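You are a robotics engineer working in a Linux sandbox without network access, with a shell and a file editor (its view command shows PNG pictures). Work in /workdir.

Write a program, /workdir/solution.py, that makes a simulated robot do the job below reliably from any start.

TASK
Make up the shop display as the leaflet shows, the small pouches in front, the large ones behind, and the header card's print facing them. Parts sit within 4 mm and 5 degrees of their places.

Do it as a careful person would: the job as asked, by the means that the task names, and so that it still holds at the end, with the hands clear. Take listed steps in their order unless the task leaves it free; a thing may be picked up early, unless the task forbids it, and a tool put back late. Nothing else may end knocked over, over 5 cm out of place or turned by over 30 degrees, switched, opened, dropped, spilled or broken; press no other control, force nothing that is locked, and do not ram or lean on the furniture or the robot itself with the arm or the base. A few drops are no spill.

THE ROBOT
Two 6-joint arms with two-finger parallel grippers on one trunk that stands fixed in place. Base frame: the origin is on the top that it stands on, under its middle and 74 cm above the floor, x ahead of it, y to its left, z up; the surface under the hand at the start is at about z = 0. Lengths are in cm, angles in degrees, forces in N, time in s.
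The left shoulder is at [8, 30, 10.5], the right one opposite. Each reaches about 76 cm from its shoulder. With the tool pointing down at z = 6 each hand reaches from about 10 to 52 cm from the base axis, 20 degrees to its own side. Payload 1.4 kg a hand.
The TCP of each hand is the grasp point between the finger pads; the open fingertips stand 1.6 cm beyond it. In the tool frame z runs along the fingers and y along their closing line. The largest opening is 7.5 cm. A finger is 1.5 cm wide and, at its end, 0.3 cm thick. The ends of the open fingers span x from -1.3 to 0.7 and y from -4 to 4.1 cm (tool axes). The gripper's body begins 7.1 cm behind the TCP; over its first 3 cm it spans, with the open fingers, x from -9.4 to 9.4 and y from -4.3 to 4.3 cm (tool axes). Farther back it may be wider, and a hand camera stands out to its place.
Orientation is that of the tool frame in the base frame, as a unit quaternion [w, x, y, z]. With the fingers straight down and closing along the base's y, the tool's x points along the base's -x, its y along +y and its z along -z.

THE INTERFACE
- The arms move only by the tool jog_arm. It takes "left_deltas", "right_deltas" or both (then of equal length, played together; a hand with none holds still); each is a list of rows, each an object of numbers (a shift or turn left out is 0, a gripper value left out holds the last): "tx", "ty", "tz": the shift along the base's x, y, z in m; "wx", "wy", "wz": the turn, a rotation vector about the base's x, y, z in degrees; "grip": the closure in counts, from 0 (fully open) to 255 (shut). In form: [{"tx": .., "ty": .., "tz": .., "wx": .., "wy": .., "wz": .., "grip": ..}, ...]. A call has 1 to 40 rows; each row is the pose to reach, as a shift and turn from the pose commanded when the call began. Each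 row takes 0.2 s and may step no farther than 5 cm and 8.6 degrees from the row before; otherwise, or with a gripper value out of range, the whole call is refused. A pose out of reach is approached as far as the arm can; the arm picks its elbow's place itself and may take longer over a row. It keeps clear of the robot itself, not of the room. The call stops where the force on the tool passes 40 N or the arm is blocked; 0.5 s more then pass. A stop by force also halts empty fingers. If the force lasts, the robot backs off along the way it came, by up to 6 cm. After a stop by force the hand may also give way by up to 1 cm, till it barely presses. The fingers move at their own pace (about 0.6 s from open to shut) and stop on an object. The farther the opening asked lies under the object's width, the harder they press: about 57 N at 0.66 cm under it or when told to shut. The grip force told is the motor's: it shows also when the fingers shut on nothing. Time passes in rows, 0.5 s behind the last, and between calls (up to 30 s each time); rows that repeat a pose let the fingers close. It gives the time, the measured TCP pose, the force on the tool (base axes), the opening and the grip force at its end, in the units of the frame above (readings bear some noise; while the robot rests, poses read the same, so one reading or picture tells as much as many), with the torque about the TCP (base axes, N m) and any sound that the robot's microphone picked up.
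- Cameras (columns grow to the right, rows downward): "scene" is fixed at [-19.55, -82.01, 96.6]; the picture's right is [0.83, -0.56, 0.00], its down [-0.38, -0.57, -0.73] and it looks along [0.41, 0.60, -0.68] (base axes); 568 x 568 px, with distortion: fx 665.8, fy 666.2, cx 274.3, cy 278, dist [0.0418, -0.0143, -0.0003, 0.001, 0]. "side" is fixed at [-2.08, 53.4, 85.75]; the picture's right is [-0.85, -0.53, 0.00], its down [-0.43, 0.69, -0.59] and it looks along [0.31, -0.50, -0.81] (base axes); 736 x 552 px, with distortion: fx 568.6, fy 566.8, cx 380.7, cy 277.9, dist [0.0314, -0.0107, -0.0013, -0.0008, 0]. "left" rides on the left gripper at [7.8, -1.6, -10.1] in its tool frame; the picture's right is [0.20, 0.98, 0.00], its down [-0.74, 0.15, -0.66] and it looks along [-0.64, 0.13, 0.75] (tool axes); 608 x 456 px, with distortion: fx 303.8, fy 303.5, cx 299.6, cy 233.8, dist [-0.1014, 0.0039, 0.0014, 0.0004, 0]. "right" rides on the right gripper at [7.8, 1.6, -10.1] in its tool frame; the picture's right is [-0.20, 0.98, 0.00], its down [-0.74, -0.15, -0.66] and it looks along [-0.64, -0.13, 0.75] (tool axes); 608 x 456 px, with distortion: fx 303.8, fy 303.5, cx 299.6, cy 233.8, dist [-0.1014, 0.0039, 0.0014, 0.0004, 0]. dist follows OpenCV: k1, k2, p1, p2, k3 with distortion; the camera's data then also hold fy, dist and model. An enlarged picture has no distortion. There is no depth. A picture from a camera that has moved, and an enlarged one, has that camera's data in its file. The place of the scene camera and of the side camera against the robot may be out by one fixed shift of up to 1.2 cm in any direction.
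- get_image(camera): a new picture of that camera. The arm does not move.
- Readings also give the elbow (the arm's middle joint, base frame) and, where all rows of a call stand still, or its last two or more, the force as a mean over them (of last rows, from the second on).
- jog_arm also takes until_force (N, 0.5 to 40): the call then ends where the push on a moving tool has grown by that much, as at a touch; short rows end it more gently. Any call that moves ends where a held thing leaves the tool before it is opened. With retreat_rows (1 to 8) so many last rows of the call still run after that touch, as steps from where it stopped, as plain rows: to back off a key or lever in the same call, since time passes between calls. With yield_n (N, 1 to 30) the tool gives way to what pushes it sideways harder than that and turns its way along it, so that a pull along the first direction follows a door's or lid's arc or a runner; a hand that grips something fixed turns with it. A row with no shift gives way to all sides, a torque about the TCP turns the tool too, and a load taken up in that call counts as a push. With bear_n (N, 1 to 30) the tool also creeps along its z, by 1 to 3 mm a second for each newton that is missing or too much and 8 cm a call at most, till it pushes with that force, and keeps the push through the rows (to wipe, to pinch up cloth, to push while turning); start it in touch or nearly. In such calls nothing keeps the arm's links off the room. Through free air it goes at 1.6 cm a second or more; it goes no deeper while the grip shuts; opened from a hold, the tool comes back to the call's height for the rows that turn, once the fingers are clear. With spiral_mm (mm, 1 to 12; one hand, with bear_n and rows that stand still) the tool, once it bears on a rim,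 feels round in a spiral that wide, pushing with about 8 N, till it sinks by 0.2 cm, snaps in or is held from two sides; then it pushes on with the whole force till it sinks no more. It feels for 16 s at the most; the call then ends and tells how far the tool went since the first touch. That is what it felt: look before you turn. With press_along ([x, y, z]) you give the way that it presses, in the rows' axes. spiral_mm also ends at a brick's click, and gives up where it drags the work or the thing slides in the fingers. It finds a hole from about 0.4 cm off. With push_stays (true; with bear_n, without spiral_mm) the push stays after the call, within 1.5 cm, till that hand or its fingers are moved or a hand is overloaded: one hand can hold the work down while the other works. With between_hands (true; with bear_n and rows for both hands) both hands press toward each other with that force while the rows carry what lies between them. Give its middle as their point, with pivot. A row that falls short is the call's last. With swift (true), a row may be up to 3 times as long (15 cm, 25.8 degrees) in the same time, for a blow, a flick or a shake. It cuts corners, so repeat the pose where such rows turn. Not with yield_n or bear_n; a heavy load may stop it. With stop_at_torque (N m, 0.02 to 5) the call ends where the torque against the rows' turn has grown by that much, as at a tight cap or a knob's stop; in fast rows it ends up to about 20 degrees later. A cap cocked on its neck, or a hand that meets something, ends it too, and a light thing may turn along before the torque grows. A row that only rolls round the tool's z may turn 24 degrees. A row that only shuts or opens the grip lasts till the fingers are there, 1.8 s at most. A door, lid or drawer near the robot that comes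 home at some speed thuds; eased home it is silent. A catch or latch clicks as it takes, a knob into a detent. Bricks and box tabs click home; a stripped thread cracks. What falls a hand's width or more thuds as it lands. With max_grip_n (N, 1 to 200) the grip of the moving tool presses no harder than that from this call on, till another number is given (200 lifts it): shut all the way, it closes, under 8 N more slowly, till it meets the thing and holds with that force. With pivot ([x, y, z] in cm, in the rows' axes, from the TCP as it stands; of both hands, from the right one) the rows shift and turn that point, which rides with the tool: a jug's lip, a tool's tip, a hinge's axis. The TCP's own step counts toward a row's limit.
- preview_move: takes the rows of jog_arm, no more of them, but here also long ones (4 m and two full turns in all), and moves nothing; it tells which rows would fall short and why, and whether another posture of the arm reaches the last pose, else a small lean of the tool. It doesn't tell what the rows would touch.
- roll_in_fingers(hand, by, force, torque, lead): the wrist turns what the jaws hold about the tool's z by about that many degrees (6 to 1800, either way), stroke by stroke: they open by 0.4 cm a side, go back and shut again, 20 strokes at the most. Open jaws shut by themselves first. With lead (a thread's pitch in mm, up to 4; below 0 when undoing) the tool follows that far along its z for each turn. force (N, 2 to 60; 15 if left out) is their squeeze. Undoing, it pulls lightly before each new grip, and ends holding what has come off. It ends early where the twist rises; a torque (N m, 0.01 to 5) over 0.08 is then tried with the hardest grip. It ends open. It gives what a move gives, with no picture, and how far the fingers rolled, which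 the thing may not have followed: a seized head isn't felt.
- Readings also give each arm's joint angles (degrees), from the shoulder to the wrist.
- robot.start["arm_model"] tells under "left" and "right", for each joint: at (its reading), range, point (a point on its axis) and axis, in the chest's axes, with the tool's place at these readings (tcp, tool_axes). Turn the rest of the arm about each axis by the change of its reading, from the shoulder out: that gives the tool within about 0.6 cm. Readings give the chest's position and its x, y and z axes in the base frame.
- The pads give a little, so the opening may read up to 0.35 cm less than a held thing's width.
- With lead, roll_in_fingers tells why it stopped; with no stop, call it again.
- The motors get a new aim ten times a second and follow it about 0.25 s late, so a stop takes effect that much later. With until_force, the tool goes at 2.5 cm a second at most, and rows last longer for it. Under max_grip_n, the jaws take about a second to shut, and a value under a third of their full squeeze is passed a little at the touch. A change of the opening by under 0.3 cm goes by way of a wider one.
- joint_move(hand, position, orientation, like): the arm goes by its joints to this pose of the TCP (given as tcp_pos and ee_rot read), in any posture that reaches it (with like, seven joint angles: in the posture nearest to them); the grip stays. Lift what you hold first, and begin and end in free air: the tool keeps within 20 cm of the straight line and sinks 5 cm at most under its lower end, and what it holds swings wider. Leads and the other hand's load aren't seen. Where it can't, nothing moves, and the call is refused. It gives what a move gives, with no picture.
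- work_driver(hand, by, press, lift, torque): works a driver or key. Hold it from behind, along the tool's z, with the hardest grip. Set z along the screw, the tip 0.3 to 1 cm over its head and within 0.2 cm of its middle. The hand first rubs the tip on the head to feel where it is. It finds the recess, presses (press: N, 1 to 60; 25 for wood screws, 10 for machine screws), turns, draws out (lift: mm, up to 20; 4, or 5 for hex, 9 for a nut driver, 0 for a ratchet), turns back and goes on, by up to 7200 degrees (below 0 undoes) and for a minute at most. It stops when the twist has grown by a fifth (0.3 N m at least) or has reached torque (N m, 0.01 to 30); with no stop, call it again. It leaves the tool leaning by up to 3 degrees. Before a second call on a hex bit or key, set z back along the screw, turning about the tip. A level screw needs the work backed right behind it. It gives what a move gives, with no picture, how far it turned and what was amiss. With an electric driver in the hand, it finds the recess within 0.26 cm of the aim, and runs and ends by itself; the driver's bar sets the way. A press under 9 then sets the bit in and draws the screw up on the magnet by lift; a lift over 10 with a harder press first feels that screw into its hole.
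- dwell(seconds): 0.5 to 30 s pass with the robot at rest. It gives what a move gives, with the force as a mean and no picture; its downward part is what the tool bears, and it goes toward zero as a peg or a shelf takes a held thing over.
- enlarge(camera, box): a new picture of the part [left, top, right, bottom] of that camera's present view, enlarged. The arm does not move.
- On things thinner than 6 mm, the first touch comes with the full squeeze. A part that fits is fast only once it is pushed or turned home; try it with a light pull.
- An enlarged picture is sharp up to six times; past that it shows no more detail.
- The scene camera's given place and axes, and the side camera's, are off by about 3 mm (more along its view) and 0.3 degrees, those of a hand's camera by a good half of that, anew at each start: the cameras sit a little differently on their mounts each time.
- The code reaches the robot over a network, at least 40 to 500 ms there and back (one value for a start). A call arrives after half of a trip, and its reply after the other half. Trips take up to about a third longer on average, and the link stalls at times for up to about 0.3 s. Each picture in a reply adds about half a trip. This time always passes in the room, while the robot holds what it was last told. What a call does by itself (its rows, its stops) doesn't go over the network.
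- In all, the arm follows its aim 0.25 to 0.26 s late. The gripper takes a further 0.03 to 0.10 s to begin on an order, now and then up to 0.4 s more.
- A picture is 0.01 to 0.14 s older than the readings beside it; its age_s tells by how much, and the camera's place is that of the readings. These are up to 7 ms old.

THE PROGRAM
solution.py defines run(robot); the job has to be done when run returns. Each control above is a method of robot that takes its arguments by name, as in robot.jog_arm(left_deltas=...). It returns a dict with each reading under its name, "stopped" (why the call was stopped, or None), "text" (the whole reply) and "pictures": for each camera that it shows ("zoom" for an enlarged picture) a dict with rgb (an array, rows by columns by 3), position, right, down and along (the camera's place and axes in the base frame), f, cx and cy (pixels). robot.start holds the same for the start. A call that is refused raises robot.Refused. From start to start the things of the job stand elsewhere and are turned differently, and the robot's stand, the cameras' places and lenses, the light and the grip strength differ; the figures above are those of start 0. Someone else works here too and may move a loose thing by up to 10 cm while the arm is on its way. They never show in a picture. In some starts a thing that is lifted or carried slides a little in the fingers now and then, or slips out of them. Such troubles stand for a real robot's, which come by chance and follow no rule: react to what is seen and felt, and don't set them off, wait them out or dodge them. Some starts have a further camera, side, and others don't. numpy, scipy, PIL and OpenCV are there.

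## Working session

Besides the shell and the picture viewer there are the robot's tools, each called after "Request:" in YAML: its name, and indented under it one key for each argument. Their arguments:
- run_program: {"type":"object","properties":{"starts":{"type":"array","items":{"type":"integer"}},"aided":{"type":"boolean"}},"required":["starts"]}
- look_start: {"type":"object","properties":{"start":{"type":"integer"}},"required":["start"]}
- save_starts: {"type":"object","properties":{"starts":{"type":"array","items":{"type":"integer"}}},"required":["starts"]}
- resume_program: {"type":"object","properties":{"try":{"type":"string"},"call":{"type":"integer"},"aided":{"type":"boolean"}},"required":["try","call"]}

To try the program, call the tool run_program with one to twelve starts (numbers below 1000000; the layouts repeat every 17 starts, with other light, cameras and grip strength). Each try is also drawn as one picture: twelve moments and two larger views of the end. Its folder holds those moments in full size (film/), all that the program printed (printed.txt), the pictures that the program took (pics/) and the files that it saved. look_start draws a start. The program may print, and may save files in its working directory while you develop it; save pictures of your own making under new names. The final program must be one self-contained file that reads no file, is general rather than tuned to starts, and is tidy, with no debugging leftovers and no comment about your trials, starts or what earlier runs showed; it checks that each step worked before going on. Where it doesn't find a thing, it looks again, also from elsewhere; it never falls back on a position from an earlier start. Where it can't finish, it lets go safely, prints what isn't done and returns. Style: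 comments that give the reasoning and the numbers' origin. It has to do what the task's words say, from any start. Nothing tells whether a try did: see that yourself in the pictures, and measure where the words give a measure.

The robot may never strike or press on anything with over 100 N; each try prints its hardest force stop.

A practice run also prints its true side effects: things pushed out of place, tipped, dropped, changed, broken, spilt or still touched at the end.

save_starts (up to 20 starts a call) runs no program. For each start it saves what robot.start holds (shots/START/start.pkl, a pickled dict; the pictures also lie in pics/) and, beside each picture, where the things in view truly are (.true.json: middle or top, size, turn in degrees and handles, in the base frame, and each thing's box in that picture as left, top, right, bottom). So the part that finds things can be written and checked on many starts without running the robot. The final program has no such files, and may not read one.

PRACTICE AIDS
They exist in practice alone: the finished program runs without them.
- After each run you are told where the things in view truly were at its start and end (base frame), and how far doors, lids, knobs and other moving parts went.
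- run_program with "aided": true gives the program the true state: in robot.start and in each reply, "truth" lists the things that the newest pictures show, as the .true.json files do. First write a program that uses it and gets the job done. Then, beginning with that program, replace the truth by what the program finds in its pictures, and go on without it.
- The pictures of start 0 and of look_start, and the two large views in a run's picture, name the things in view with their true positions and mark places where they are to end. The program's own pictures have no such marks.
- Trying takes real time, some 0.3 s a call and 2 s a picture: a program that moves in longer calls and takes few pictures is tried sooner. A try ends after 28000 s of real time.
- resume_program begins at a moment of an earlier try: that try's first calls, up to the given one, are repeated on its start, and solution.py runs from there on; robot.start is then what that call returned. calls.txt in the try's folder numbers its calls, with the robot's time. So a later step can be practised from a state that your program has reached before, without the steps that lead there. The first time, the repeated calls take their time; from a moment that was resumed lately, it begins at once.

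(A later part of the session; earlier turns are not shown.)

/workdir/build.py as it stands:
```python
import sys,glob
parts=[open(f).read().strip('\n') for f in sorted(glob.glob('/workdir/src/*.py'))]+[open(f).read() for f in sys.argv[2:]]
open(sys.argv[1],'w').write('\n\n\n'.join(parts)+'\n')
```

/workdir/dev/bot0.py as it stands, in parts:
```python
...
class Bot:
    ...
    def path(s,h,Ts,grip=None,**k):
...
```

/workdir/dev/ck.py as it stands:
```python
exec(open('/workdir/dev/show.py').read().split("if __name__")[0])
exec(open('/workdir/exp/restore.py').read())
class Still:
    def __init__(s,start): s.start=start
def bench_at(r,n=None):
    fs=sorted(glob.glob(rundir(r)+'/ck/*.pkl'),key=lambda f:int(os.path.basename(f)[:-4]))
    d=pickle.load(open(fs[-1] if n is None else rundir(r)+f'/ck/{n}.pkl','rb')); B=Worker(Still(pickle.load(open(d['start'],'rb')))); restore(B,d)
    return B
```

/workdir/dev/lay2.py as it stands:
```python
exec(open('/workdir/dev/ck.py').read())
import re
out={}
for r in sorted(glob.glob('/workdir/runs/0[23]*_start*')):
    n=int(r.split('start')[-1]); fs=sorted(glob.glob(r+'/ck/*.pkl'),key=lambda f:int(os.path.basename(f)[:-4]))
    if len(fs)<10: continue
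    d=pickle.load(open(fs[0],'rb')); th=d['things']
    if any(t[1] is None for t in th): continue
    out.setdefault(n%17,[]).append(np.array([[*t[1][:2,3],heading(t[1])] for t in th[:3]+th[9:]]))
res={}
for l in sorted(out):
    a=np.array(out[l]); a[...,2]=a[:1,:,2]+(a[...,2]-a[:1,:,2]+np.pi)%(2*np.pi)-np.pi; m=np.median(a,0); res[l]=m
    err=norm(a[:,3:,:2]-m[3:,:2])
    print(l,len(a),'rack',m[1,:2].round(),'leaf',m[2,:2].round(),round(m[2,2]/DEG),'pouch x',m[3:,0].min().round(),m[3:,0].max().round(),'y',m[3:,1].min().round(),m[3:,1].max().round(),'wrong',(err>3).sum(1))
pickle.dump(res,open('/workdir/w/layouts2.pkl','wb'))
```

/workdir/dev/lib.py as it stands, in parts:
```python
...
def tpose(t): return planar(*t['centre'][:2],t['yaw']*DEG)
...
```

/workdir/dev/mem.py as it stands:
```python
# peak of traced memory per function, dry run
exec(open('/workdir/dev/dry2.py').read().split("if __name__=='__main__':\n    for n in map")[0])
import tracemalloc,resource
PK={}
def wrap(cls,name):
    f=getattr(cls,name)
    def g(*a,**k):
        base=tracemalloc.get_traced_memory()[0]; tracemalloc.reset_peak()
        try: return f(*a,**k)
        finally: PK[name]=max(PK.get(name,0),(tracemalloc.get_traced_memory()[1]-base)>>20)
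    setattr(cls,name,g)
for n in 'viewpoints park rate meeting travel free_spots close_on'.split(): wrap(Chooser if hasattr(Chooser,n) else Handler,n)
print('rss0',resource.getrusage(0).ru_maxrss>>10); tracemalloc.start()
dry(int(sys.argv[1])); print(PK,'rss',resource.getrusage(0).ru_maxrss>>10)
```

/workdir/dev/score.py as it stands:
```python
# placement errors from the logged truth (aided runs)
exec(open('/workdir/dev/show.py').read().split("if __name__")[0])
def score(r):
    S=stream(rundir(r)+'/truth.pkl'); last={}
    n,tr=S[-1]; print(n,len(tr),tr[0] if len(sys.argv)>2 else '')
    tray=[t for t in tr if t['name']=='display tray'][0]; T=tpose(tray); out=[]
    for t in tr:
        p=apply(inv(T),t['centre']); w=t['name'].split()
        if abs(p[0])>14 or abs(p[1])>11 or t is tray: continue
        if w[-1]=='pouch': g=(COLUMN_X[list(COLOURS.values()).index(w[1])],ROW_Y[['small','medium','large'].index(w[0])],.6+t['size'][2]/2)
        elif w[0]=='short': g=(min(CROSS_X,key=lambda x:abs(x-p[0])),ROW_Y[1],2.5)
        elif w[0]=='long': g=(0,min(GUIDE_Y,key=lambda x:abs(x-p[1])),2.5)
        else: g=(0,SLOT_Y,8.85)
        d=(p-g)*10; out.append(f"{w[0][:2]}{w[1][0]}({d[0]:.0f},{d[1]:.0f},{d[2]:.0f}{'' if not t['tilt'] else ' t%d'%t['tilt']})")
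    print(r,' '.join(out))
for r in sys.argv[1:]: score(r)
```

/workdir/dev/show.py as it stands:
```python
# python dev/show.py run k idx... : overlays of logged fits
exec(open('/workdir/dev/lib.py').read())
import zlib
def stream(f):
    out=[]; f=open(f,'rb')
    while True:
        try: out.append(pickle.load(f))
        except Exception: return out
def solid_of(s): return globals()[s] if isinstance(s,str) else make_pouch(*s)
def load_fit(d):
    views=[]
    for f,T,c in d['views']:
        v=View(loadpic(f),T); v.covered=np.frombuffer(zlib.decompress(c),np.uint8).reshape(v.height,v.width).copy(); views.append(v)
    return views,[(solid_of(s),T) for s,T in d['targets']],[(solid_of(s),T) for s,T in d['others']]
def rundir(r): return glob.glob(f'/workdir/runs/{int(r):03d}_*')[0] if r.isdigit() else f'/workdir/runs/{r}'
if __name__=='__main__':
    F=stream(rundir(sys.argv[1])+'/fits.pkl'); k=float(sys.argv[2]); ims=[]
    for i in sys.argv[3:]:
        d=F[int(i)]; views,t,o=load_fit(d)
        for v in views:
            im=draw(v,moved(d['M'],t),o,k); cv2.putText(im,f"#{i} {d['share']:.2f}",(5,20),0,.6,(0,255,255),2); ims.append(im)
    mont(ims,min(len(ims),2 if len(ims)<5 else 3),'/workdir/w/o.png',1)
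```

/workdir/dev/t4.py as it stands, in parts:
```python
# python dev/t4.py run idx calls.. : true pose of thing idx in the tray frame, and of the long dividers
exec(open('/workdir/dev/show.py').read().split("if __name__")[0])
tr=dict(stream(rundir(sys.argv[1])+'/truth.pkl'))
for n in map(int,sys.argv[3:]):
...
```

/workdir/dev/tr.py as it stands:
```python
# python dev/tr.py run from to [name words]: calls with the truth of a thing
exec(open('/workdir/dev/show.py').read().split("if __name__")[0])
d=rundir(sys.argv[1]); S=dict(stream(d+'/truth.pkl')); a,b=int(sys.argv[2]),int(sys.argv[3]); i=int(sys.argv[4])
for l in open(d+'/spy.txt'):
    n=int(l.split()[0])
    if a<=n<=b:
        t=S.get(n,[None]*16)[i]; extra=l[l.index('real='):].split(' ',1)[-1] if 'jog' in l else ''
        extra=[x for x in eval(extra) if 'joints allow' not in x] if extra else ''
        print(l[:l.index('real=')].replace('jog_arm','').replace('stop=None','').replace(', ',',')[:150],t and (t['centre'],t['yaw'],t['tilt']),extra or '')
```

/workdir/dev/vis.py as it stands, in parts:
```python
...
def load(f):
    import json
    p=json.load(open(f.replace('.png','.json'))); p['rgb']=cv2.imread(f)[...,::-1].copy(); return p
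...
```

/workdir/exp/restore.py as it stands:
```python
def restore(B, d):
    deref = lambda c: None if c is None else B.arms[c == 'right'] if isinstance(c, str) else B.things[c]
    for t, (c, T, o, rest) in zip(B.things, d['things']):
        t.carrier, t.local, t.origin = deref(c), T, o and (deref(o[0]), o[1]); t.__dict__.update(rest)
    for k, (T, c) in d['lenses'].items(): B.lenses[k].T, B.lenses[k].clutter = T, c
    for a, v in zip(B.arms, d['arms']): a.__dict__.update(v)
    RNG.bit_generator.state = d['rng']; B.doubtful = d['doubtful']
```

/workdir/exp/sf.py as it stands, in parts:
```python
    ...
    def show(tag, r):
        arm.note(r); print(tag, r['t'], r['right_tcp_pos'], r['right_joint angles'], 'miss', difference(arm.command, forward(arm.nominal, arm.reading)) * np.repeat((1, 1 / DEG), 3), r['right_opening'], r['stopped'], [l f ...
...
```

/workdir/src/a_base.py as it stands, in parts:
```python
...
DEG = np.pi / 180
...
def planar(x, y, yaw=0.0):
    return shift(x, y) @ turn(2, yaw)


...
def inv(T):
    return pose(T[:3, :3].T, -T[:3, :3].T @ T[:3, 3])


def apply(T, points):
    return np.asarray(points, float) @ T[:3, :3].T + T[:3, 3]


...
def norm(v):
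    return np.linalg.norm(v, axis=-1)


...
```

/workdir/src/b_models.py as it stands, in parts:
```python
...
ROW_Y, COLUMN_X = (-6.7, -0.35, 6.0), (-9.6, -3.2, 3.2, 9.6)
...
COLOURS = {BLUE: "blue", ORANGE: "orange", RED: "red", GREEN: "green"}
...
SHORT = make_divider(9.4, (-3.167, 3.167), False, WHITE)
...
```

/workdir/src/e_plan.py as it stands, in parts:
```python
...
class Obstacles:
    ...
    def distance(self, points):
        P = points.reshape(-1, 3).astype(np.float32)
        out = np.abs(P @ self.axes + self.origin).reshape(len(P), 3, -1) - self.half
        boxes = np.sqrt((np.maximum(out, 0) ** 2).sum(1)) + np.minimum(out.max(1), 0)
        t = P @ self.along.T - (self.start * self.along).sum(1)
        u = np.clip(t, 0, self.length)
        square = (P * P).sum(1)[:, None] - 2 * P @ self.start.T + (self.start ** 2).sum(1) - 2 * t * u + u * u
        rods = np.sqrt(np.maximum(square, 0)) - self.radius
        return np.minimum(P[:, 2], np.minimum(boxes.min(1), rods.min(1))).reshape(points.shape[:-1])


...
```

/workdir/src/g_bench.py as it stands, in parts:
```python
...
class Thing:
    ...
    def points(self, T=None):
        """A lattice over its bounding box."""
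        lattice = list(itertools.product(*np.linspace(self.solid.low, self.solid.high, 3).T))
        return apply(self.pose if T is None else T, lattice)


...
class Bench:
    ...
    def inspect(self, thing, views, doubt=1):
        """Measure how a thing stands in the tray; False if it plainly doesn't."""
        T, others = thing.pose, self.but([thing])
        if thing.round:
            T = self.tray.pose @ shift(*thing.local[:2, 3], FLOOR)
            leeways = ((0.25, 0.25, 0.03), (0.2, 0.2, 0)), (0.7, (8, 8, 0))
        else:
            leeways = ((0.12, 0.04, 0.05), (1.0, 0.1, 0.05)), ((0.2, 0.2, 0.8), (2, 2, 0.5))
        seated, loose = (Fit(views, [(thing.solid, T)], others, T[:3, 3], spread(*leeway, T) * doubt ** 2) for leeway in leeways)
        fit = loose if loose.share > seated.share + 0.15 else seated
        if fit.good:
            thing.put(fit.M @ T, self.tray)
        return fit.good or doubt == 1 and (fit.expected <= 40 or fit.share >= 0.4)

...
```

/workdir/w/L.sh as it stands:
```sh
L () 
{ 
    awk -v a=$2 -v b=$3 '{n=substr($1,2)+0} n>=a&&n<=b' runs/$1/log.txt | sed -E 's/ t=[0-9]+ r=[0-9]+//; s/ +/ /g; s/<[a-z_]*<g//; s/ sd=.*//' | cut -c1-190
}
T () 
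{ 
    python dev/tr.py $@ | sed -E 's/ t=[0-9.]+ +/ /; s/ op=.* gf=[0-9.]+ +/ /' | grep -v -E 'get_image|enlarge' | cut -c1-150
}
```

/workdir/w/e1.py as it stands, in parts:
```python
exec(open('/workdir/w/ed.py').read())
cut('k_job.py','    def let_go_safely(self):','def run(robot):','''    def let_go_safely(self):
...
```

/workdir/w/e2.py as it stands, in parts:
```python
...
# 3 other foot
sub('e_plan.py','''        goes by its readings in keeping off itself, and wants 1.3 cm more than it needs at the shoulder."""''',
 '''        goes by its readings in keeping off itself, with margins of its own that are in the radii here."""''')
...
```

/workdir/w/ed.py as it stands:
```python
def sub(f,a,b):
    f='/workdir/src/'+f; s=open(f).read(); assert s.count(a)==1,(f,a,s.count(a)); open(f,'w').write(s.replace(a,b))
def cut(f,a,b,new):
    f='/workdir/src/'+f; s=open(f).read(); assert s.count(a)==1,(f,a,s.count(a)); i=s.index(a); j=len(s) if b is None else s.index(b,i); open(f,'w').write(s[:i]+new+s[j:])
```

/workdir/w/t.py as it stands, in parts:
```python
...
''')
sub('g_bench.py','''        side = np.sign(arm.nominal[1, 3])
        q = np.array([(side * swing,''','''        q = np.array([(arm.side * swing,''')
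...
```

```bash
cd /workdir && grep -c '^seed' w/dry3.txt; grep -E "^[0-9]+ .*\['" w/dry3.txt | cut -d' ' -f1 | while read s; do grep "^seed $s " w/dry3.txt; grep "^$s " w/dry3.txt | cut -c1-230; done; grep -v -E '^(seed|[0-9]+ )' w/dry3.txt | grep -E '^(no|the|out|some)' | sort | uniq -c; python dev/score.py $(ls runs | grep 031_ | grep -v -E '172|177') | grep -v '^[0-9]* 16'; grep '!!' runs/031_*/log.txt | cut -c1-170
```

```text
69
seed 49 from 7 tray [36. 21.] 138 rack [61. 45.] -105
49  calls 55 rows 435 pics 46 24s ['long divider 1', 'long divider 2', 'short divider 1', 'short divider 2', 'short divider 3', 'small blue pouch', 'small orange pouch', 'small red pouch', 'small green pouch', 'medium blue pouch',
      1 no clear way for the left arm; trying again
      1 no clear way for the right arm; trying again
      1 no hand can bring the long divider 1 to its place
      7 no hand can bring the long divider 1 to its place; trying again
031_start167 shd(-1,1,0 t1) shd(-1,1,0) shd(-1,-0,0) lod(-2,-0,0) lod(-1,0,0) hec(1,1,1) smb(-3,-0,0) smo(-2,-1,0) smr(-2,-0,0) smg(-0,-1,0) meb(-0,3,0) meo(-1,1,0) mer(-2,-0,0) meg(-1,-1,0) lab(0,-1,0)
031_start168 shd(-1,-1,0 t1) shd(-1,-0,0) shd(-1,0,0) lod(-1,-1,0) lod(-2,0,0) hec(-2,0,1) smb(-1,0,0) smo(-1,1,0) smr(-1,0,0) smg(-1,-1,0) meb(0,-0,0) meo(-1,0,0) mer(-0,-0,0) meg(-1,-1,0) lab(1,1,0)
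031_start169 shd(0,-0,0) shd(0,0,0) shd(-0,-1,0) lod(-1,-1,0) lod(-0,1,0) hec(-2,-0,1) smb(-1,1,0) smo(0,1,0) smr(-0,-1,0) smg(-0,-0,0) meb(-1,-0,0) meo(0,0,0) mer(-1,-1,0) meg(-1,-2,0) lab(1,-0,0)
031_start170 shd(-0,1,0) shd(0,2,0) shd(-1,1,0) lod(-0,1,0) lod(-1,1,0) hec(-0,1,1) smb(0,1,0) smo(1,1,0) smr(1,-0,0) smg(1,-1,0) meb(2,1,0) meo(0,2,0) mer(0,0,0) meg(1,1,0) lab(0,2,0)
031_start171 shd(1,1,0) shd(1,0,0) shd(1,0,0) lod(1,0,0) lod(1,1,0) hec(-2,1,1) smb(2,-1,0) smo(1,0,0) smr(1,2,0) smg(-0,1,0) meb(2,1,0) meo(-0,-0,0) mer(1,-2,0) meg(2,2,0) lab(1,-1,0)
031_start173 shd(-1,-1,0 t1) shd(-1,-0,0) shd(-1,-1,0) lod(-1,-1,0) lod(-1,-0,0) hec(-1,-0,1) smb(-1,-2,0) smo(-1,-0,0) smr(0,-1,0) smg(-0,0,0) meb(-2,-1,0) meo(-0,0,0) mer(-0,-1,0) meg(-1,-1,0) lab(-2,-1,0)
031_start174 shd(0,0,0 t1) shd(0,-0,0 t1) shd(0,-0,0 t1) lod(-1,0,0) lod(0,1,0) hec(-1,-0,1) smb(-1,0,0) smo(-2,-1,0) smr(-2,-1,0) smg(-1,-0,0) meb(-1,3,0) meo(0,1,0) mer(-1,-1,0) meg(-2,-1,0) lab(-0,0,0)
031_start175 shd(-0,-0,0 t1) shd(1,0,0) shd(-0,0,0) lod(0,-1,0) lod(0,-0,0) hec(1,-0,1) smb(-1,-0,0) smo(-1,1,0) smr(1,1,0) smg(-0,-0,0) meb(2,-1,0) meo(-0,0,0) mer(-1,1,0) meg(-1,2,0) lab(0,0,0)
031_start176 shd(0,0,0 t1) shd(0,1,0) shd(-1,-0,0) lod(0,0,0) lod(-0,1,0) hec(2,-0,1) smb(1,1,0) smo(-2,2,0) smr(-0,1,0) smg(-0,-0,0) meb(-0,1,0) meo(0,0,0) mer(0,1,0) meg(-0,-1,0) lab(-2,2,0)
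031_start470 shd(-0,-0,0 t1) shd(-0,-0,0 t1) shd(1,-0,0) lod(1,0,0) lod(-0,-0,0) hec(-0,1,1) smb(0,1,0) smo(0,0,0) smr(1,2,0) smg(-1,0,0) meb(1,0,0) meo(-0,1,0) mer(1,1,0) meg(-1,-0,0) lab(0,1,0)
runs/031_start167/log.txt:[46 t=123 r=342] !! glance Surprise('something has been moved') 
runs/031_start167/log.txt:[71 t=194 r=596] !! glance Surprise('something has been moved') 
runs/031_start167/log.txt:[97 t=264 r=800] !! glance Surprise('something has been moved') 
runs/031_start171/log.txt:[475 t=851 r=1683] !! fetch Surprise("the small green pouch isn't where it was") 
runs/031_start173/log.txt:[825 t=1389 r=2322] !! insert Trouble("the header card doesn't go in") 
runs/031_start174/log.txt:[780 t=1410 r=2385] !! check Surprise("the short divider 2 isn't where it was set down") 
```

```bash
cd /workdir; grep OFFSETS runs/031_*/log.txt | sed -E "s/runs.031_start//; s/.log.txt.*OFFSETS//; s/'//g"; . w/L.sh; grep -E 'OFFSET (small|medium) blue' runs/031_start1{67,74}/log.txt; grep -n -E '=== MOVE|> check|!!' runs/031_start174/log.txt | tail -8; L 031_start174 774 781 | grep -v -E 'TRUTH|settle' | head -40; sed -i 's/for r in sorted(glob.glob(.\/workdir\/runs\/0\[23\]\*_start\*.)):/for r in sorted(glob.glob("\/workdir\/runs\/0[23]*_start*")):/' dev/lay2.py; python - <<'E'
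exec(open('/workdir/dev/ck.py').read())
LAY=pickle.load(open('w/layouts.pkl','rb'))
names=[f"{s} {w} pouch" for s in ('small','medium','large') for w in COLOURS.values()]
for r in sorted(glob.glob('runs/031_*')):
    n=int(r.split('start')[-1]); fs=sorted(glob.glob(r+'/ck/*.pkl'),key=lambda f:int(os.path.basename(f)[:-4])); th=pickle.load(open(fs[0],'rb'))['things']; L=LAY[n%17]
    t=L['display tray']; M=planar(t[0],t[1],t[3]*DEG)@inv(th[0][1])
    print(n,' '.join('-' if x[1] is None else f'{norm((M@x[1])[:2,3]-L[k][:2]):.1f}' for k,x in zip(names[:9],th[9:])))
E
```

```text
167 [0.03, 0.01, 0.01, 0.03, 0.02, 0.17, 0.11, 0.05, 0.08, 0.15, 0.06, 0.12, 0.07, 0.26, 0.08, 0.05, 0.08, 0.11]
168 [0.05, 0.06, 0.04, 0.04, 0.05, 0.08, 0.06, 0.03, 0.03, 0.12, 0.07, 0.06, 0.08, 0.14, 0.09, 0.05, 0.02, 0.09]
169 [0.02, 0.03, 0.01, 0.04, 0.02, 0.06, 0.14, 0.09, 0.07, 0.08, 0.08, 0.07, 0.14, 0.11, 0.11, 0.09, 0.17, 0.03]
170 [0.04, 0.05, 0.05, 0.04, 0.07, 0.03, 0.04, 0.14, 0.14, 0.12, 0.05, 0.08, 0.07, 0.10, 0.17, 0.17, 0.19, 0.10]
171 [0.04, 0.03, 0.05, 0.03, 0.04, 0.07, 0.11, 0.19, 0.20, 0.18, 0.09, 0.20, 0.14, 0.14, 0.20, 0.12, 0.23, 0.09]
173 [0.01, 0.04, 0.04, 0.03, 0.03, 0.14, 0.05, 0.09, 0.06, 0.10, 0.01, 0.09, 0.10, 0.14, 0.07, 0.07, 0.09, 0.04]
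174 [0.06, 0.02, 0.05, 0.04, 0.10, 0.02, 0.07, 0.10, 0.05, 0.24, 0.11, 0.06, 0.13, 0.06, 0.12, 0.08, 0.07, 0.04]
175 [0.02, 0.04, 0.04, 0.07, 0.02, 0.07, 0.11, 0.11, 0.05, 0.12, 0.08, 0.16, 0.17, 0.06, 0.11, 0.19, 0.08, 0.03]
176 [0.03, 0.03, 0.03, 0.06, 0.03, 0.15, 0.12, 0.07, 0.01, 0.03, 0.03, 0.09, 0.10, 0.22, 0.15, 0.09, 0.16, 0.10]
470 [0.03, 0.05, 0.03, 0.04, 0.05, 0.03, 0.02, 0.09, 0.18, 0.05, 0.06, 0.06, 0.15, 0.02, 0.11, 0.11, 0.16, 0.02]
runs/031_start167/log.txt:[425 t=770 r=1691]    OFFSET small blue pouch 0.10 [-0.07 -0.06  0.  ]
runs/031_start167/log.txt:[552 t=958 r=1953]    OFFSET medium blue pouch 0.10 [0.06 0.08 0.  ]
runs/031_start174/log.txt:[386 t=693 r=1494]    OFFSET small blue pouch 0.05 [-0.03  0.03  0.  ]
runs/031_start174/log.txt:[507 t=909 r=1762]    OFFSET medium blue pouch 0.17 [-0.05  0.16 -0.  ]
887:[675 t=1218 r=2165] === MOVE large orange pouch
926:[703 t=1269 r=2237] === MOVE large red pouch
966:[738 t=1333 r=2306] === MOVE large green pouch
1005:[768 t=1388 r=2357] > check
1016:[780 t=1410 r=2385] !! check Surprise("the short divider 2 isn't where it was set down") 
1028:[790 t=1423 r=2453] > check
1070:[802 t=1476 r=2496] === MOVE header card
1140:[863 t=1575 r=2628] > check
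[776] > glance
[778] news 0
[780] fit#515 register<register_near<check TRAY views=1 share=0.72 worst=0.70 n=838 x=[-0.03 0.05 -0.07 0.05 -0.07 0.19]
[780] fit#516 register<register_near<check TRAY views=1 share=0.69 worst=0.68 n=580 x=[ 0.06 0.08 -0.06 -0. -0.15 0.2 ]
[780] fit#517 register<register_near<check TRAY views=1 share=0.74 worst=0.60 n=1022 x=[ 0.19 -0.18 -0.31 0.18 0.05 0.06]
[780] fit#518 register<register_near<check TRAY views=1 share=0.89 worst=0.81 n=771 x=[ 0.08 0.05 -0.2 0.1 0.03 -0.02]
[780] fit#519 inspect<confirm<check SHORT views=4 share=0.31 worst=0.31 n=69 x=[ 0.01 -0. -0. 0.01 0.29 -0. ]
[780] fit#520 inspect<confirm<check SHORT views=4 share=0.50 worst=0.32 n=107 x=[ 0. -0. 0.02 0.88 0.02 -0.56]
[780] fit#521 inspect<confirm<check SHORT views=4 share=0.39 worst=0.39 n=77 x=[ 0. 0.01 -0. 0. 0.02 -0. ]
[780] fit#522 inspect<confirm<check SHORT views=4 share=0.51 worst=0.45 n=101 x=[ 0.03 0.04 -0.11 0.09 -0.01 -0.45]
[780] !! check Surprise("the short divider 2 isn't where it was set down") 
[780] > get_clear
167 0.4 0.2 0.2 0.3 0.1 0.1 0.1 0.2 0.2
168 0.2 0.2 0.1 0.1 0.3 0.2 0.1 0.2 0.3
169 0.2 0.2 0.1 0.2 0.5 0.2 0.2 0.2 0.3
170 0.1 0.2 0.2 0.1 0.1 0.1 0.2 0.2 0.2
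171 0.1 0.4 0.3 0.0 0.3 0.2 0.2 0.4 0.2
172 0.1 0.3 0.2 0.1 0.2 0.1 0.2 0.3 0.1
173 0.1 0.1 0.3 0.3 0.2 0.2 0.1 0.2 0.2
174 0.1 0.1 0.1 0.2 0.1 0.2 0.1 0.2 0.1
175 0.1 0.1 0.0 0.3 0.4 0.2 0.2 0.2 0.0
176 0.5 0.3 0.2 0.2 0.4 0.1 0.5 0.4 0.3
177 0.3 0.4 0.4 0.3 0.4 0.3 0.4 0.2 0.5
470 0.0 0.2 0.1 0.2 0.4 0.2 0.3 0.3 0.2
```

```bash
cd /workdir && python - <<'E'
exec(open('/workdir/w/ed.py').read())
sub('e_plan.py','''        P = points.reshape(-1, 3).astype(np.float32)
        out =''','''        P = points.reshape(-1, 3).astype(np.float32)
        if len(P) > 1000:
            # In pieces, the tables of all points against all obstacles stay small.
            return np.concatenate([self.distance(P[i:i + 1000]) for i in range(0, len(P), 1000)]).reshape(points.shape[:-1])
        out =''')
sub('g_bench.py','''            leeways = ((0.12, 0.04, 0.05), (1.0, 0.1, 0.05)), ((0.2, 0.2, 0.8), (2, 2, 0.5))
''','''            # Each long divider has 1 mm of play lengthwise, which can skew the short ones by 2 degrees.
            aside, skew = (0.07, 0.8) if thing.solid is SHORT else (0.04, 0.05)
            leeways = ((0.12, aside, 0.05), (1.0, 0.1, skew)), ((0.2, 0.2, 0.8), (2, 2, 0.5 + skew))
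''')
E
timeout 550 python dev/mem.py 7 | cut -c1-300
cat > dev/acc.py <<'E'
exec(open('/workdir/dev/show.py').read().split("if __name__")[0])
import collections
R=collections.defaultdict(list)
for r in sorted(glob.glob('/workdir/runs/0[23]*_start*')):
    if int(os.path.basename(r)[:3])<int(sys.argv[1]) or not os.path.exists(r+'/truth.pkl') or 'made up' not in open(r+'/printed.txt').read(): continue
    S=stream(r+'/truth.pkl')
    if not S: continue
    tr=S[-1][1]; T=tpose([t for t in tr if t['name']=='display tray'][0]); n=int(r.split('start')[-1]); rows=[]
    th=pickle.load(open(sorted(glob.glob(r+'/ck/*.pkl'),key=lambda f:int(os.path.basename(f)[:-4]))[-1],'rb'))['things']
    for t in tr:
        w=t['name'].split()
        if w[-1]!='pouch': continue
        c,s=list(COLOURS.values()).index(w[1]),['small','medium','large'].index(w[0]); g=np.array((COLUMN_X[c],ROW_Y[s]))
        rows.append([*g,*(apply(inv(T),t['centre'])[:2]-g),*(th[9+4*s+c][1][:2,3]-g)])
    R[n%17].append((os.path.basename(r),np.array(rows)))
E,M,N=[],[],[]
for l in R:
    a=np.vstack([x for _,x in R[l]]); J=np.c_[-a[:,1],a[:,0]]; th=np.clip(((a[:,2:4]-a[:,4:6])*J).sum()/(J*J).sum(),-.5*DEG,.5*DEG)
    for name,x in R[l]:
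        e=x[:,2:4]-th*np.c_[-x[:,1],x[:,0]]; E.append(e); M.append(x[:,4:6]); N+=[name]*len(e)
E,M=np.vstack(E)*10,np.vstack(M)*10; d=norm(E)
print(len(d),'true rms',np.sqrt((E**2).mean(0)),'mean',E.mean(0),'pct 50 90 99 max',np.percentile(d,[50,90,99,100]),'measured rms',np.sqrt((M**2).mean(0)),'true-measured rms',np.sqrt(((E-M)**2).mean(0)),'(rounding alone .41)')
for i in np.argsort(-d)[:8]: print(N[i],E[i],M[i])
E
python dev/acc.py 22
```

```text
rss0 81
7 L16:4.6 L16:1.9 L24:1.5 L24:3.1 L32:2.1 L0:2.1 L0:2.3 L0:2.1 L0:2.1 L0:0.1 L0:0.1 L8:0.3 L8:0.6 L8:0.1 L32:2.3 L16:0.6 L24:1.1 L50:34.4~(5,15) R60:15.8~(-11,5) L20:0.3(5,14) calls 419 rows 2684 pics 276 59s []
{'travel': 3, 'park': 2, 'viewpoints': 23, 'rate': 19, 'close_on': 0, 'meeting': 87} rss 233
477 true rms [1.009 0.902] mean [-0.185  0.088] pct 50 90 99 max [1.098 2.081 2.938 4.029] measured rms [0.818 0.779] true-measured rms [0.578 0.438] (rounding alone .41)
022_start116 [ 3.948 -0.802] [ 2.745 -1.415]
022_start105 [-1.305 -3.096] [-0.647 -1.957]
022_start122 [-2.383 -2.169] [-1.806 -1.879]
022_start123 [-2.426 -1.8  ] [-2.492 -1.249]
022_start127 [-2.956  0.464] [-2.513  0.138]
022_start123 [-2.915  0.189] [-2.231  0.61 ]
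022_start121 [ 2.873 -0.01 ] [2.098 0.392]
022_start105 [-2.103 -1.901] [-1.557 -1.348]
```

```bash
cd /workdir && ls && cp -r src w/src_bak12 2>/dev/null; python build.py solution.py && wc -l solution.py && python -c "import solution; print('ok')" && ps aux | grep python | head; free -m
```

```text
build.py
dev
exp
pics
runs
shots
solution.py
src
start0
w
2436 solution.py
ok
agent     3610  0.0  0.0   4320  2684 ?        S    12:10   0:00 grep python
               total        used        free      shared  buff/cache   available
Mem:            3984         430        2928          13         905        3553
Swap:              0           0           0
```

```bash
cd /workdir && sed -n 1,420p solution.py
```

```text
"""Make up the shop display: dividers, pouches and header card, in the leaflet's order.

Lengths are in cm, angles in radians (DEG converts), poses are 4 x 4 matrices in the base frame.
"""
import itertools
from collections import namedtuple
from contextlib import suppress
from functools import cache

import cv2
import numpy as np
from scipy.spatial import ConvexHull
from scipy.spatial.transform import Rotation

DEG = np.pi / 180
UP = np.array([0.0, 0.0, 1.0])
RNG = np.random.default_rng(0)


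class Trouble(Exception):
    """A step didn't go as planned."""


class Surprise(Trouble):
    """Something isn't where it was thought to be, so the table has to be looked over again."""


class NoWay(Trouble):
    """No clear way was found for an arm; it hasn't moved."""


class GiveUp(Exception):
    """Trying again hasn't helped."""


# A picture that shows nothing useful can upset the arithmetic too; that is met like other troubles.
FAULTS = (Trouble, ValueError, LookupError, cv2.error)


# ---------------------------------------------------------------------------------- poses

def rot(vector):
    return cv2.Rodrigues(np.asarray(vector, float))[0]


def rotvec(R):
    return Rotation.from_matrix(R[:3, :3]).as_rotvec()


def pose(R=None, p=(0, 0, 0)):
    T = np.eye(4)
    if R is not None:
        T[:3, :3] = R
    T[:3, 3] = p
    return T


def shift(x=0.0, y=0.0, z=0.0):
    return pose(p=(x, y, z))


def turn(axis, angle):
    """Turn about coordinate axis 0, 1 or 2; an array of angles gives a stack of poses."""
    c, s = np.cos(angle), np.sin(angle)
    T = np.zeros(np.shape(angle) + (4, 4))
    i, j = (axis + 1) % 3, (axis + 2) % 3
    T[..., axis, axis] = T[..., 3, 3] = 1
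    T[..., i, i] = T[..., j, j] = c
    T[..., i, j], T[..., j, i] = -s, s
    return T


def shifts(points):
    """A stack of pure shifts."""
    T = np.tile(np.eye(4), np.shape(points)[:-1] + (1, 1))
    T[..., :3, 3] = points
    return T


def planar(x, y, yaw=0.0):
    return shift(x, y) @ turn(2, yaw)


def heading(T):
    return np.arctan2(T[1, 0], T[0, 0])


def flatten(T):
    return planar(T[0, 3], T[1, 3], heading(T))


def upright(T):
    """The pose with its lean about its own x axis taken out."""
    return T @ turn(0, -np.arcsin(T[2, 1]))


def slant(T):
    """Angle between the frame's z axis and the vertical."""
    return np.arccos(np.clip(T[..., 2, 2], -1, 1))


def inv(T):
    return pose(T[:3, :3].T, -T[:3, :3].T @ T[:3, 3])


def apply(T, points):
    return np.asarray(points, float) @ T[:3, :3].T + T[:3, 3]


def twist(x, centre):
    """Shift by x[:3] and turn by the rotation vector x[3:] about centre."""
    R = rot(x[3:])
    return pose(R, centre + x[:3] - R @ centre)


def difference(A, B):
    """Shift and rotation vector that take pose A to pose B."""
    return np.r_[B[:3, 3] - A[:3, 3], rotvec(B[:3, :3] @ A[:3, :3].T)]


def between(A, B, step=1.0, angle=4 * DEG):
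    """Poses on the straight way from A (left out) to B."""
    d = difference(A, B)
    n = int(max(norm(d[:3]) / step, norm(d[3:]) / angle)) + 1
    return [twist(d * i / n, A[:3, 3]) @ A for i in range(1, n + 1)]


def norm(v):
    return np.linalg.norm(v, axis=-1)


def unit(v):
    return v / (norm(v)[..., None] + 1e-12)


def spread(cm, degrees, frame=None):
    """Covariance of a twist from its standard deviations along and about the frame's axes."""
    root = np.diag(np.r_[np.broadcast_to(cm, 3), np.broadcast_to(degrees, 3) * DEG] + 1e-6)
    if frame is not None:
        root = np.kron(np.eye(2), frame[:3, :3]) @ root
    return root @ root.T


# ----------------------------------------------------------------------------- kinematics
# Link lengths and ranges are those of robot.start["arm_model"]. The six angles here are base,
# shoulder, elbow, wrist pitch, wrist yaw and roll, with the same signs for both arms.

ARM_BASE = {"left": shift(6.0, 30.0, 10.5), "right": shift(6.0, -30.0, 10.5)}
LIMITS = np.array([[-148, 148], [-88, 118], [-88, 85], [-88, 88], [-88, 88], [-118, 118]]) * DEG
JOINT_AXIS = (2, 1, 1, 1, 2, 0)
SHOULDER, UPPER_ARM, FOREARM, WRIST = 2.0, 26.4, (24.5, 6.0), 7.4
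JOINT_STEP = [shift(), shift(SHOULDER), shift(z=UPPER_ARM), shift(FOREARM[0], 0, FOREARM[1]),
              shift(WRIST), shift()]
TOOL_OFFSET = np.array([4.4, 0.0, 16.63])
TOOL_TURN = turn(1, np.pi / 2)


def links(base, q):
    """Frames of the six links and the tool, for one set of angles or a stack of them."""
    T, frames = base, []
    for i in range(6):
        T = T @ JOINT_STEP[i] @ turn(JOINT_AXIS[i], q[..., i])
        frames.append(T)
    return np.stack(frames + [T @ TOOL_TURN @ shift(*TOOL_OFFSET)], -3)


def forward(base, q):
    return links(base, q)[..., 6, :, :]


def inverse(base, T):
    """Angles (elbow up) that give the tool pose T, or a stack of them; NaN if out of reach."""
    wrist = inv(base) @ T @ shift(*-TOOL_OFFSET) @ TOOL_TURN.T
    x, y, z = np.moveaxis(wrist[..., :3, 3], -1, 0)
    swing = np.arctan2(y, x)
    M = turn(2, -swing) @ wrist
    pitch, yaw = np.arctan2(-M[..., 2, 0], M[..., 0, 0]), np.arcsin(np.clip(M[..., 1, 0], -1, 1))
    N = turn(2, -yaw) @ turn(1, -pitch) @ M
    r, h = np.hypot(x, y) - SHOULDER - WRIST * np.cos(pitch), z + WRIST * np.sin(pitch)
    d, fore = np.hypot(r, h), np.hypot(*FOREARM)
    d = np.where((d > 3) & (d < UPPER_ARM + fore - 0.01), d, np.nan)
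    shoulder = np.arctan2(r, h) - np.arccos((UPPER_ARM ** 2 + d * d - fore ** 2) / (2 * UPPER_ARM * d))
    slope = (np.arctan2(UPPER_ARM * np.cos(shoulder) - h, r - UPPER_ARM * np.sin(shoulder))
             + np.arctan2(FOREARM[1], FOREARM[0]))
    return np.stack([swing, shoulder, slope - shoulder, (pitch - slope + np.pi) % (2 * np.pi) - np.pi, yaw,
                     np.arctan2(N[..., 2, 1], N[..., 1, 1])], -1)


def pointing(yaw, tilt=0.0, lean=0.0):
    """Tool with the fingers down and its camera looking toward the heading yaw. tilt swings the
    fingertips toward that heading, lean along their closing line."""
    return turn(2, yaw) @ turn(1, -tilt) @ turn(0, lean) @ turn(1, np.pi)


# ------------------------------------------------------------------- models of the things

TABLE, WOOD, WHITE, NAVY, BLUE, ORANGE, RED, GREEN, UNKNOWN, PAPER, ROOM, INK, BLANK = range(13)
# How each surface differs from the grey table: log brightness, warmth, greenness (see tones).
LOOK = np.array([[0, 0, 0], [0, 0.27, 0.01], [0.3, 0.05, 0], [-0.7, -0.4, -0.05], [-0.4, -0.5, -0.14],
                 [-0.1, 0.52, -0.1], [-0.45, 0.55, -0.29], [-0.2, 0.14, 0.33], [0, 0, 0], [0.4, 0.03, 0]])


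def prism(outline, axis, low, high, material=WOOD):
    """A convex outline (in the other two axes, in their order) drawn out along an axis, as
    eight bounding planes, a material and its edges."""
    n, flat = len(outline), [a for a in range(3) if a != axis]
    corners = np.zeros((2, n, 3))
    corners[:, :, flat] = outline
    corners[0, :, axis], corners[1, :, axis] = sorted((low, high))
    following = np.roll(corners, -1, 1)
    planes = np.tile([0.0, 0.0, 0.0, 1e3], (8, 1))
    normals = unit(np.cross(following[0] - corners[0], np.eye(3)[axis]))
    normals *= np.sign(((corners[0] - corners[0].mean(0)) * normals).sum(1))[:, None]
    planes[:n] = np.c_[normals, (normals * corners[0]).sum(1)]
    planes[n, [axis, 3]], planes[n + 1, [axis, 3]] = (-1, -min(low, high)), (1, max(low, high))
    edges = np.concatenate([np.stack([corners, following], 2).reshape(-1, 2, 3), corners.swapaxes(0, 1)])
    return planes, material, edges


def block(x, y, z, material=WOOD):
    return prism([(x[0], y[0]), (x[1], y[0]), (x[1], y[1]), (x[0], y[1])], 2, *z, material)


class Solid:
    """A thing made of prisms. If its front is given, that is the material of its -y faces."""

    def __init__(self, parts, front=None):
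        self.planes = np.array([part[0] for part in parts], np.float32)
        self.materials = np.array([part[1] for part in parts])
        self.edges = np.concatenate([part[2] for part in parts])
        self.low, self.high = self.edges.min((0, 1)), self.edges.max((0, 1))
        self.front = front

    def lines(self, eye):
        return self.edges

    def skin(self, step):
        """Rows of point, normal times area and material, spread over its bounding box."""
        rows = []
        for axis, side in itertools.product(range(3), (-1, 1)):
            count = np.maximum(np.rint((self.high - self.low) / step), 1)
            count[axis] = 1
            size = (self.high - self.low) / count
            material = self.front if self.front is not None and (axis, side) == (1, -1) else self.materials[0]
            if np.delete(size, axis).min() > 2 * CARD:
                for index in np.ndindex(*count.astype(int)):
                    point = self.low + (np.add(index, 0.5) + side * np.eye(3)[axis] / 2) * size
                    rows.append([*point, *(side * np.eye(3)[axis] * size.prod() / size[axis]), material])
        return np.array(rows)

    def cast(self, eye, rays):
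        """Distance (inf for a miss), material and normal where the rays first meet it."""
        normals = self.planes[..., :3].swapaxes(0, 1)
        slope = (normals.reshape(-1, 3) @ rays.T.astype(np.float32)).reshape(8, -1, len(rays))
        slope[np.abs(slope) < 1e-7] = 1e-7
        t = (self.planes[..., 3].T - normals @ eye.astype(np.float32))[..., None] / slope
        enter, leave = np.where(slope < 0, t, -1e9), np.where(slope > 0, t, 1e9).min(0)
        first = enter.max(0)
        first = np.where((first < leave) & (first > 0), first, np.inf)
        part, ray = first.argmin(0), np.arange(len(rays))
        normal, material = normals[enter[:, part, ray].argmax(0), part], self.materials[part]
        if self.front is not None:
            material = np.where(normal[:, 1] < -0.9, self.front, material)
        return first[part, ray], material, normal


class Round:
    """A thing of stacked cones round z; the profile lists (z, radius, material from there up)."""

    def __init__(self, profile):
        self.z, self.r, self.materials = (np.array(column) for column in zip(*profile))
        self.slope = np.diff(self.r) / np.diff(self.z)
        self.low = np.array([-self.r.max(), -self.r.max(), self.z[0]])
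        self.high = np.array([self.r.max(), self.r.max(), self.z[-1]])

    def lines(self, eye):
        """Its rings, and the two outlines of each cone as seen from the eye."""
        def at(i, angle):
            return np.stack(np.broadcast_arrays(self.r[i] * np.cos(angle), self.r[i] * np.sin(angle), self.z[i]), -1)

        rings = at(np.arange(len(self.z))[:, None], np.linspace(0, 2 * np.pi, 37))
        cone = np.arange(len(self.slope))
        cosine = (self.r[:-1] + self.slope * (eye[2] - self.z[:-1])) / np.hypot(eye[0], eye[1])
        cone = cone[np.abs(cosine) < 1]
        angles = np.arctan2(eye[1], eye[0]) + np.arccos(cosine[cone]) * np.array([[-1], [1]])
        return np.concatenate([np.stack([rings[:, :-1], rings[:, 1:]], 2).reshape(-1, 2, 3),
                               np.stack([at(cone, angles), at(cone + 1, angles)], 2).reshape(-1, 2, 3)])

    def skin(self, step):
        rows = []
        for z0, z1, r0, r1, material in zip(self.z, self.z[1:], self.r, self.r[1:], self.materials):
            rings = max(round(np.hypot(z1 - z0, r1 - r0) / step), 1)
            for u in (np.arange(rings) + 0.5) / rings:
                z, r = z0 + u * (z1 - z0), r0 + u * (r1 - r0)
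                count = max(round(2 * np.pi * r / step), 2)
                for angle in (np.arange(count) + len(rows) * 0.618) * 2 * np.pi / count:
                    out = np.array([np.cos(angle), np.sin(angle), 0])
                    normal = ((z1 - z0) * out + (r0 - r1) * UP) * 2 * np.pi * r / count / rings
                    rows.append([*(r * out + z * UP), *normal, material])
        return np.array(rows)

    def cast(self, eye, rays):
        k, r = self.slope[:, None], (self.r[:-1] + self.slope * (eye[2] - self.z[:-1]))[:, None]
        a = (rays[:, :2] ** 2).sum(1) - (k * rays[:, 2]) ** 2
        b = rays[:, :2] @ eye[:2] - r * k * rays[:, 2]
        with np.errstate(invalid="ignore", divide="ignore"):
            t = (-b - np.sqrt(b * b - a * (eye[:2] @ eye[:2] - r * r))) / a
            z = eye[2] + t * rays[:, 2]
            t = np.where((z >= self.z[:-1, None]) & (z <= self.z[1:, None]) & (t > 0), t, np.inf)
        # Shading is too uneven on cloth to be foretold, so no normal is given.
        return t.min(0), self.materials[t.argmin(0)], np.zeros_like(rays)


# Sizes below were measured in close-up pictures.
# Tray frame: origin under its middle, x along it, +y toward the header's slot.
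TRAY_X, TRAY_Y, TRAY_HEIGHT, WALL, FLOOR = 13.4, 10.45, 4.4, 0.6, 0.6
GUIDE_Y, CROSS_X, SLOT_Y = (-3.517, 2.817), (-6.4, 0.0, 6.4), 9.65
ROW_Y, COLUMN_X = (-6.7, -0.35, 6.0), (-9.6, -3.2, 3.2, 9.6)
CARD, DIVIDER_HEIGHT = 0.3, 3.8
# Rack frame: origin under its middle, x along the cards, +y toward the header card.
RACK_FLOOR, RACK_DEPTH, RACK_PITCH = 0.8, 1.5, 3.6
POUCH_RADIUS, POUCH_HEIGHTS = 2.2, (7.1, 8.9, 10.7)
COLOURS = {BLUE: "blue", ORANGE: "orange", RED: "red", GREEN: "green"}
LEAFLET_HALF, LEAFLET_LENGTH, LEAFLET_LEAN, LEAFLET_FOOT = 21.0, 30.3, 30 * DEG, 20.5


def make_tray():
    def lip(back, face, bottom):
        """Cross-section of a rib or wall with a lead-in chamfer on its face."""
        return [(back, bottom), (face, bottom), (face, TRAY_HEIGHT - 0.45),
                (face - np.sign(face - back) * 0.23, TRAY_HEIGHT), (back, TRAY_HEIGHT)]

    x, y, z = TRAY_X - WALL, TRAY_Y - WALL, (0, TRAY_HEIGHT)
    parts = [block((-x, x), (-TRAY_Y, -y), z), block((-x, x), (-y, y), (0, FLOOR)),
             prism(lip(TRAY_Y, y, 0), 0, -x, x), prism(lip(SLOT_Y - 0.5, SLOT_Y - 0.2, FLOOR), 0, -x, x)]
    for end in (-1, 1):
        parts.append(block((end * x, end * TRAY_X), (-TRAY_Y, TRAY_Y), z))
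        parts += [prism(lip(guide + side * 0.6, guide + side * 0.2, FLOOR), 0, end * x, end * (x - 0.6))
                  for guide in GUIDE_Y for side in (-1, 1)]
    parts.append(block((-x, x), (-TRAY_Y - 0.004, -TRAY_Y), (0.6, 3.9), WHITE))
    parts += [block((column - 2.9, column + 2.9), (-TRAY_Y - 0.008, -TRAY_Y), (1.05, 3.45), colour)
              for column, colour in zip(COLUMN_X, COLOURS)]
    return Solid(parts)


def make_divider(half, slots, slots_up, material):
    """Card frame: origin in the middle of the lower edge, x along it, z up."""
    top, root, mouth = DIVIDER_HEIGHT, DIVIDER_HEIGHT - 1.95, DIVIDER_HEIGHT - 0.44
    outlines, ends = [[(-half, 0), (half, 0), (half, root), (-half, root)]], [-half, *slots, half]
    for a, b in zip(ends, ends[1:]):
        left = [(a, top), (a, root)] if a == -half else [(a + 0.4, top), (a + 0.19, mouth), (a + 0.19, root)]
        right = [(b, root), (b, top)] if b == half else [(b - 0.19, root), (b - 0.19, mouth), (b - 0.4, top)]
        outlines.append(left + right)
    return Solid([prism([(x, z if slots_up else top - z) for x, z in outline], 1, -CARD / 2, CARD / 2, material)
                  for outline in outlines])


def make_rack():
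    parts = [block((-7.4, 7.4), (-10.2, 10.2), (0, RACK_FLOOR))]
    for y, end, side in itertools.product((np.arange(6) - 2.5) * RACK_PITCH, (-1, 1), (-1, 1)):
        parts.append(block((end * 4.7, end * 6.8), (y + side * 0.2, y + side * 0.8), (RACK_FLOOR, RACK_FLOOR + RACK_DEPTH)))
    return Solid(parts)


def make_pouch(height, colour):
    """Pouch frame: origin in the middle of its foot, z up. The white band and the gathered top
    are alike in all sizes."""
    top = [(4.14, 2.19, WHITE), (1.86, POUCH_RADIUS, colour), (1.35, 2.1, colour), (1.0, 1.84, colour),
           (0.55, 0.85, colour), (0.01, 0.9, colour), (0, 0, colour)]
    return Round([(0, 0, colour), (0.01, 1.86, colour), (0.3, 2.17, colour)]
                 + [(height - below, radius, material) for below, radius, material in top])


def make_leaflet():
    """Leaflet frame: origin under the middle of its lower edge, x away from the reader."""
    x, z = LEAFLET_LENGTH * np.sin(LEAFLET_LEAN), LEAFLET_LENGTH * np.cos(LEAFLET_LEAN)
    return Solid([prism([(-0.3, 0.1), (0.1, 0), (x + 0.1, z), (x - 0.3, z + 0.1)], 1, -LEAFLET_HALF, LEAFLET_HALF, PAPER)])


TRAY, RACK, LEAFLET = make_tray(), make_rack(), make_leaflet()
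LONG = make_divider(12.7, CROSS_X, True, WOOD)
SHORT = make_divider(9.4, (-3.167, 3.167), False, WHITE)
HEADER = Solid([block((-12.6, 12.6), (-CARD / 2, CARD / 2), (0, 16.5))], front=NAVY)
# The cards as they stand in the rack; the tall header leans back by 3 degrees.
RACKED = [(card, shift(0, (i - 2.5) * RACK_PITCH, RACK_FLOOR) @ turn(0, -3 * DEG * (card is HEADER)))
          for i, card in enumerate([SHORT] * 3 + [LONG] * 2 + [HEADER])]


# The mast between the arms, as rods (end, end, radius).
MAST = [((0, 0, 0), (0, 0, 6), 5.5), ((1, 0, 9), (-15, 0, 54), 2.4), ((-15.5, 0, 55), (-17.5, 0, 62), 3.3)]


def cast(things, eye, rays):
    """Distance, material and normal of what each ray meets first among (solid, pose) pairs."""
    distance, material = np.full(len(rays), np.inf), np.full(len(rays), TABLE)
    normal = np.zeros_like(rays)
    for solid, T in things:
        origin, local = apply(inv(T), eye), rays @ T[:3, :3] + 1e-9
        t = (np.stack([solid.low - 0.01, solid.high + 0.01]) - origin)[:, None] / local
        near = np.flatnonzero(t.min(0).max(1) < np.minimum(t.max(0).min(1), distance))
        if len(near):
            t, m, n = solid.cast(origin, local[near])
            nearer = t < distance[near]
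            hit = near[nearer]
            distance[hit], material[hit], normal[hit] = t[nearer], m[nearer], n[nearer] @ T[:3, :3].T
    return distance, material, normal


def moved(M, things):
    return [(solid, M @ T) for solid, T in things]


# ------------------------------------------------------------- fitting models to pictures

TONE_WEIGHT = np.array([1.0, 2.0, 2.0])


def tones(rgb):
    """Log brightness, warmth and greenness; the 30 keeps dark grain from reading as colour."""
    total = rgb.sum(-1) + 30
```

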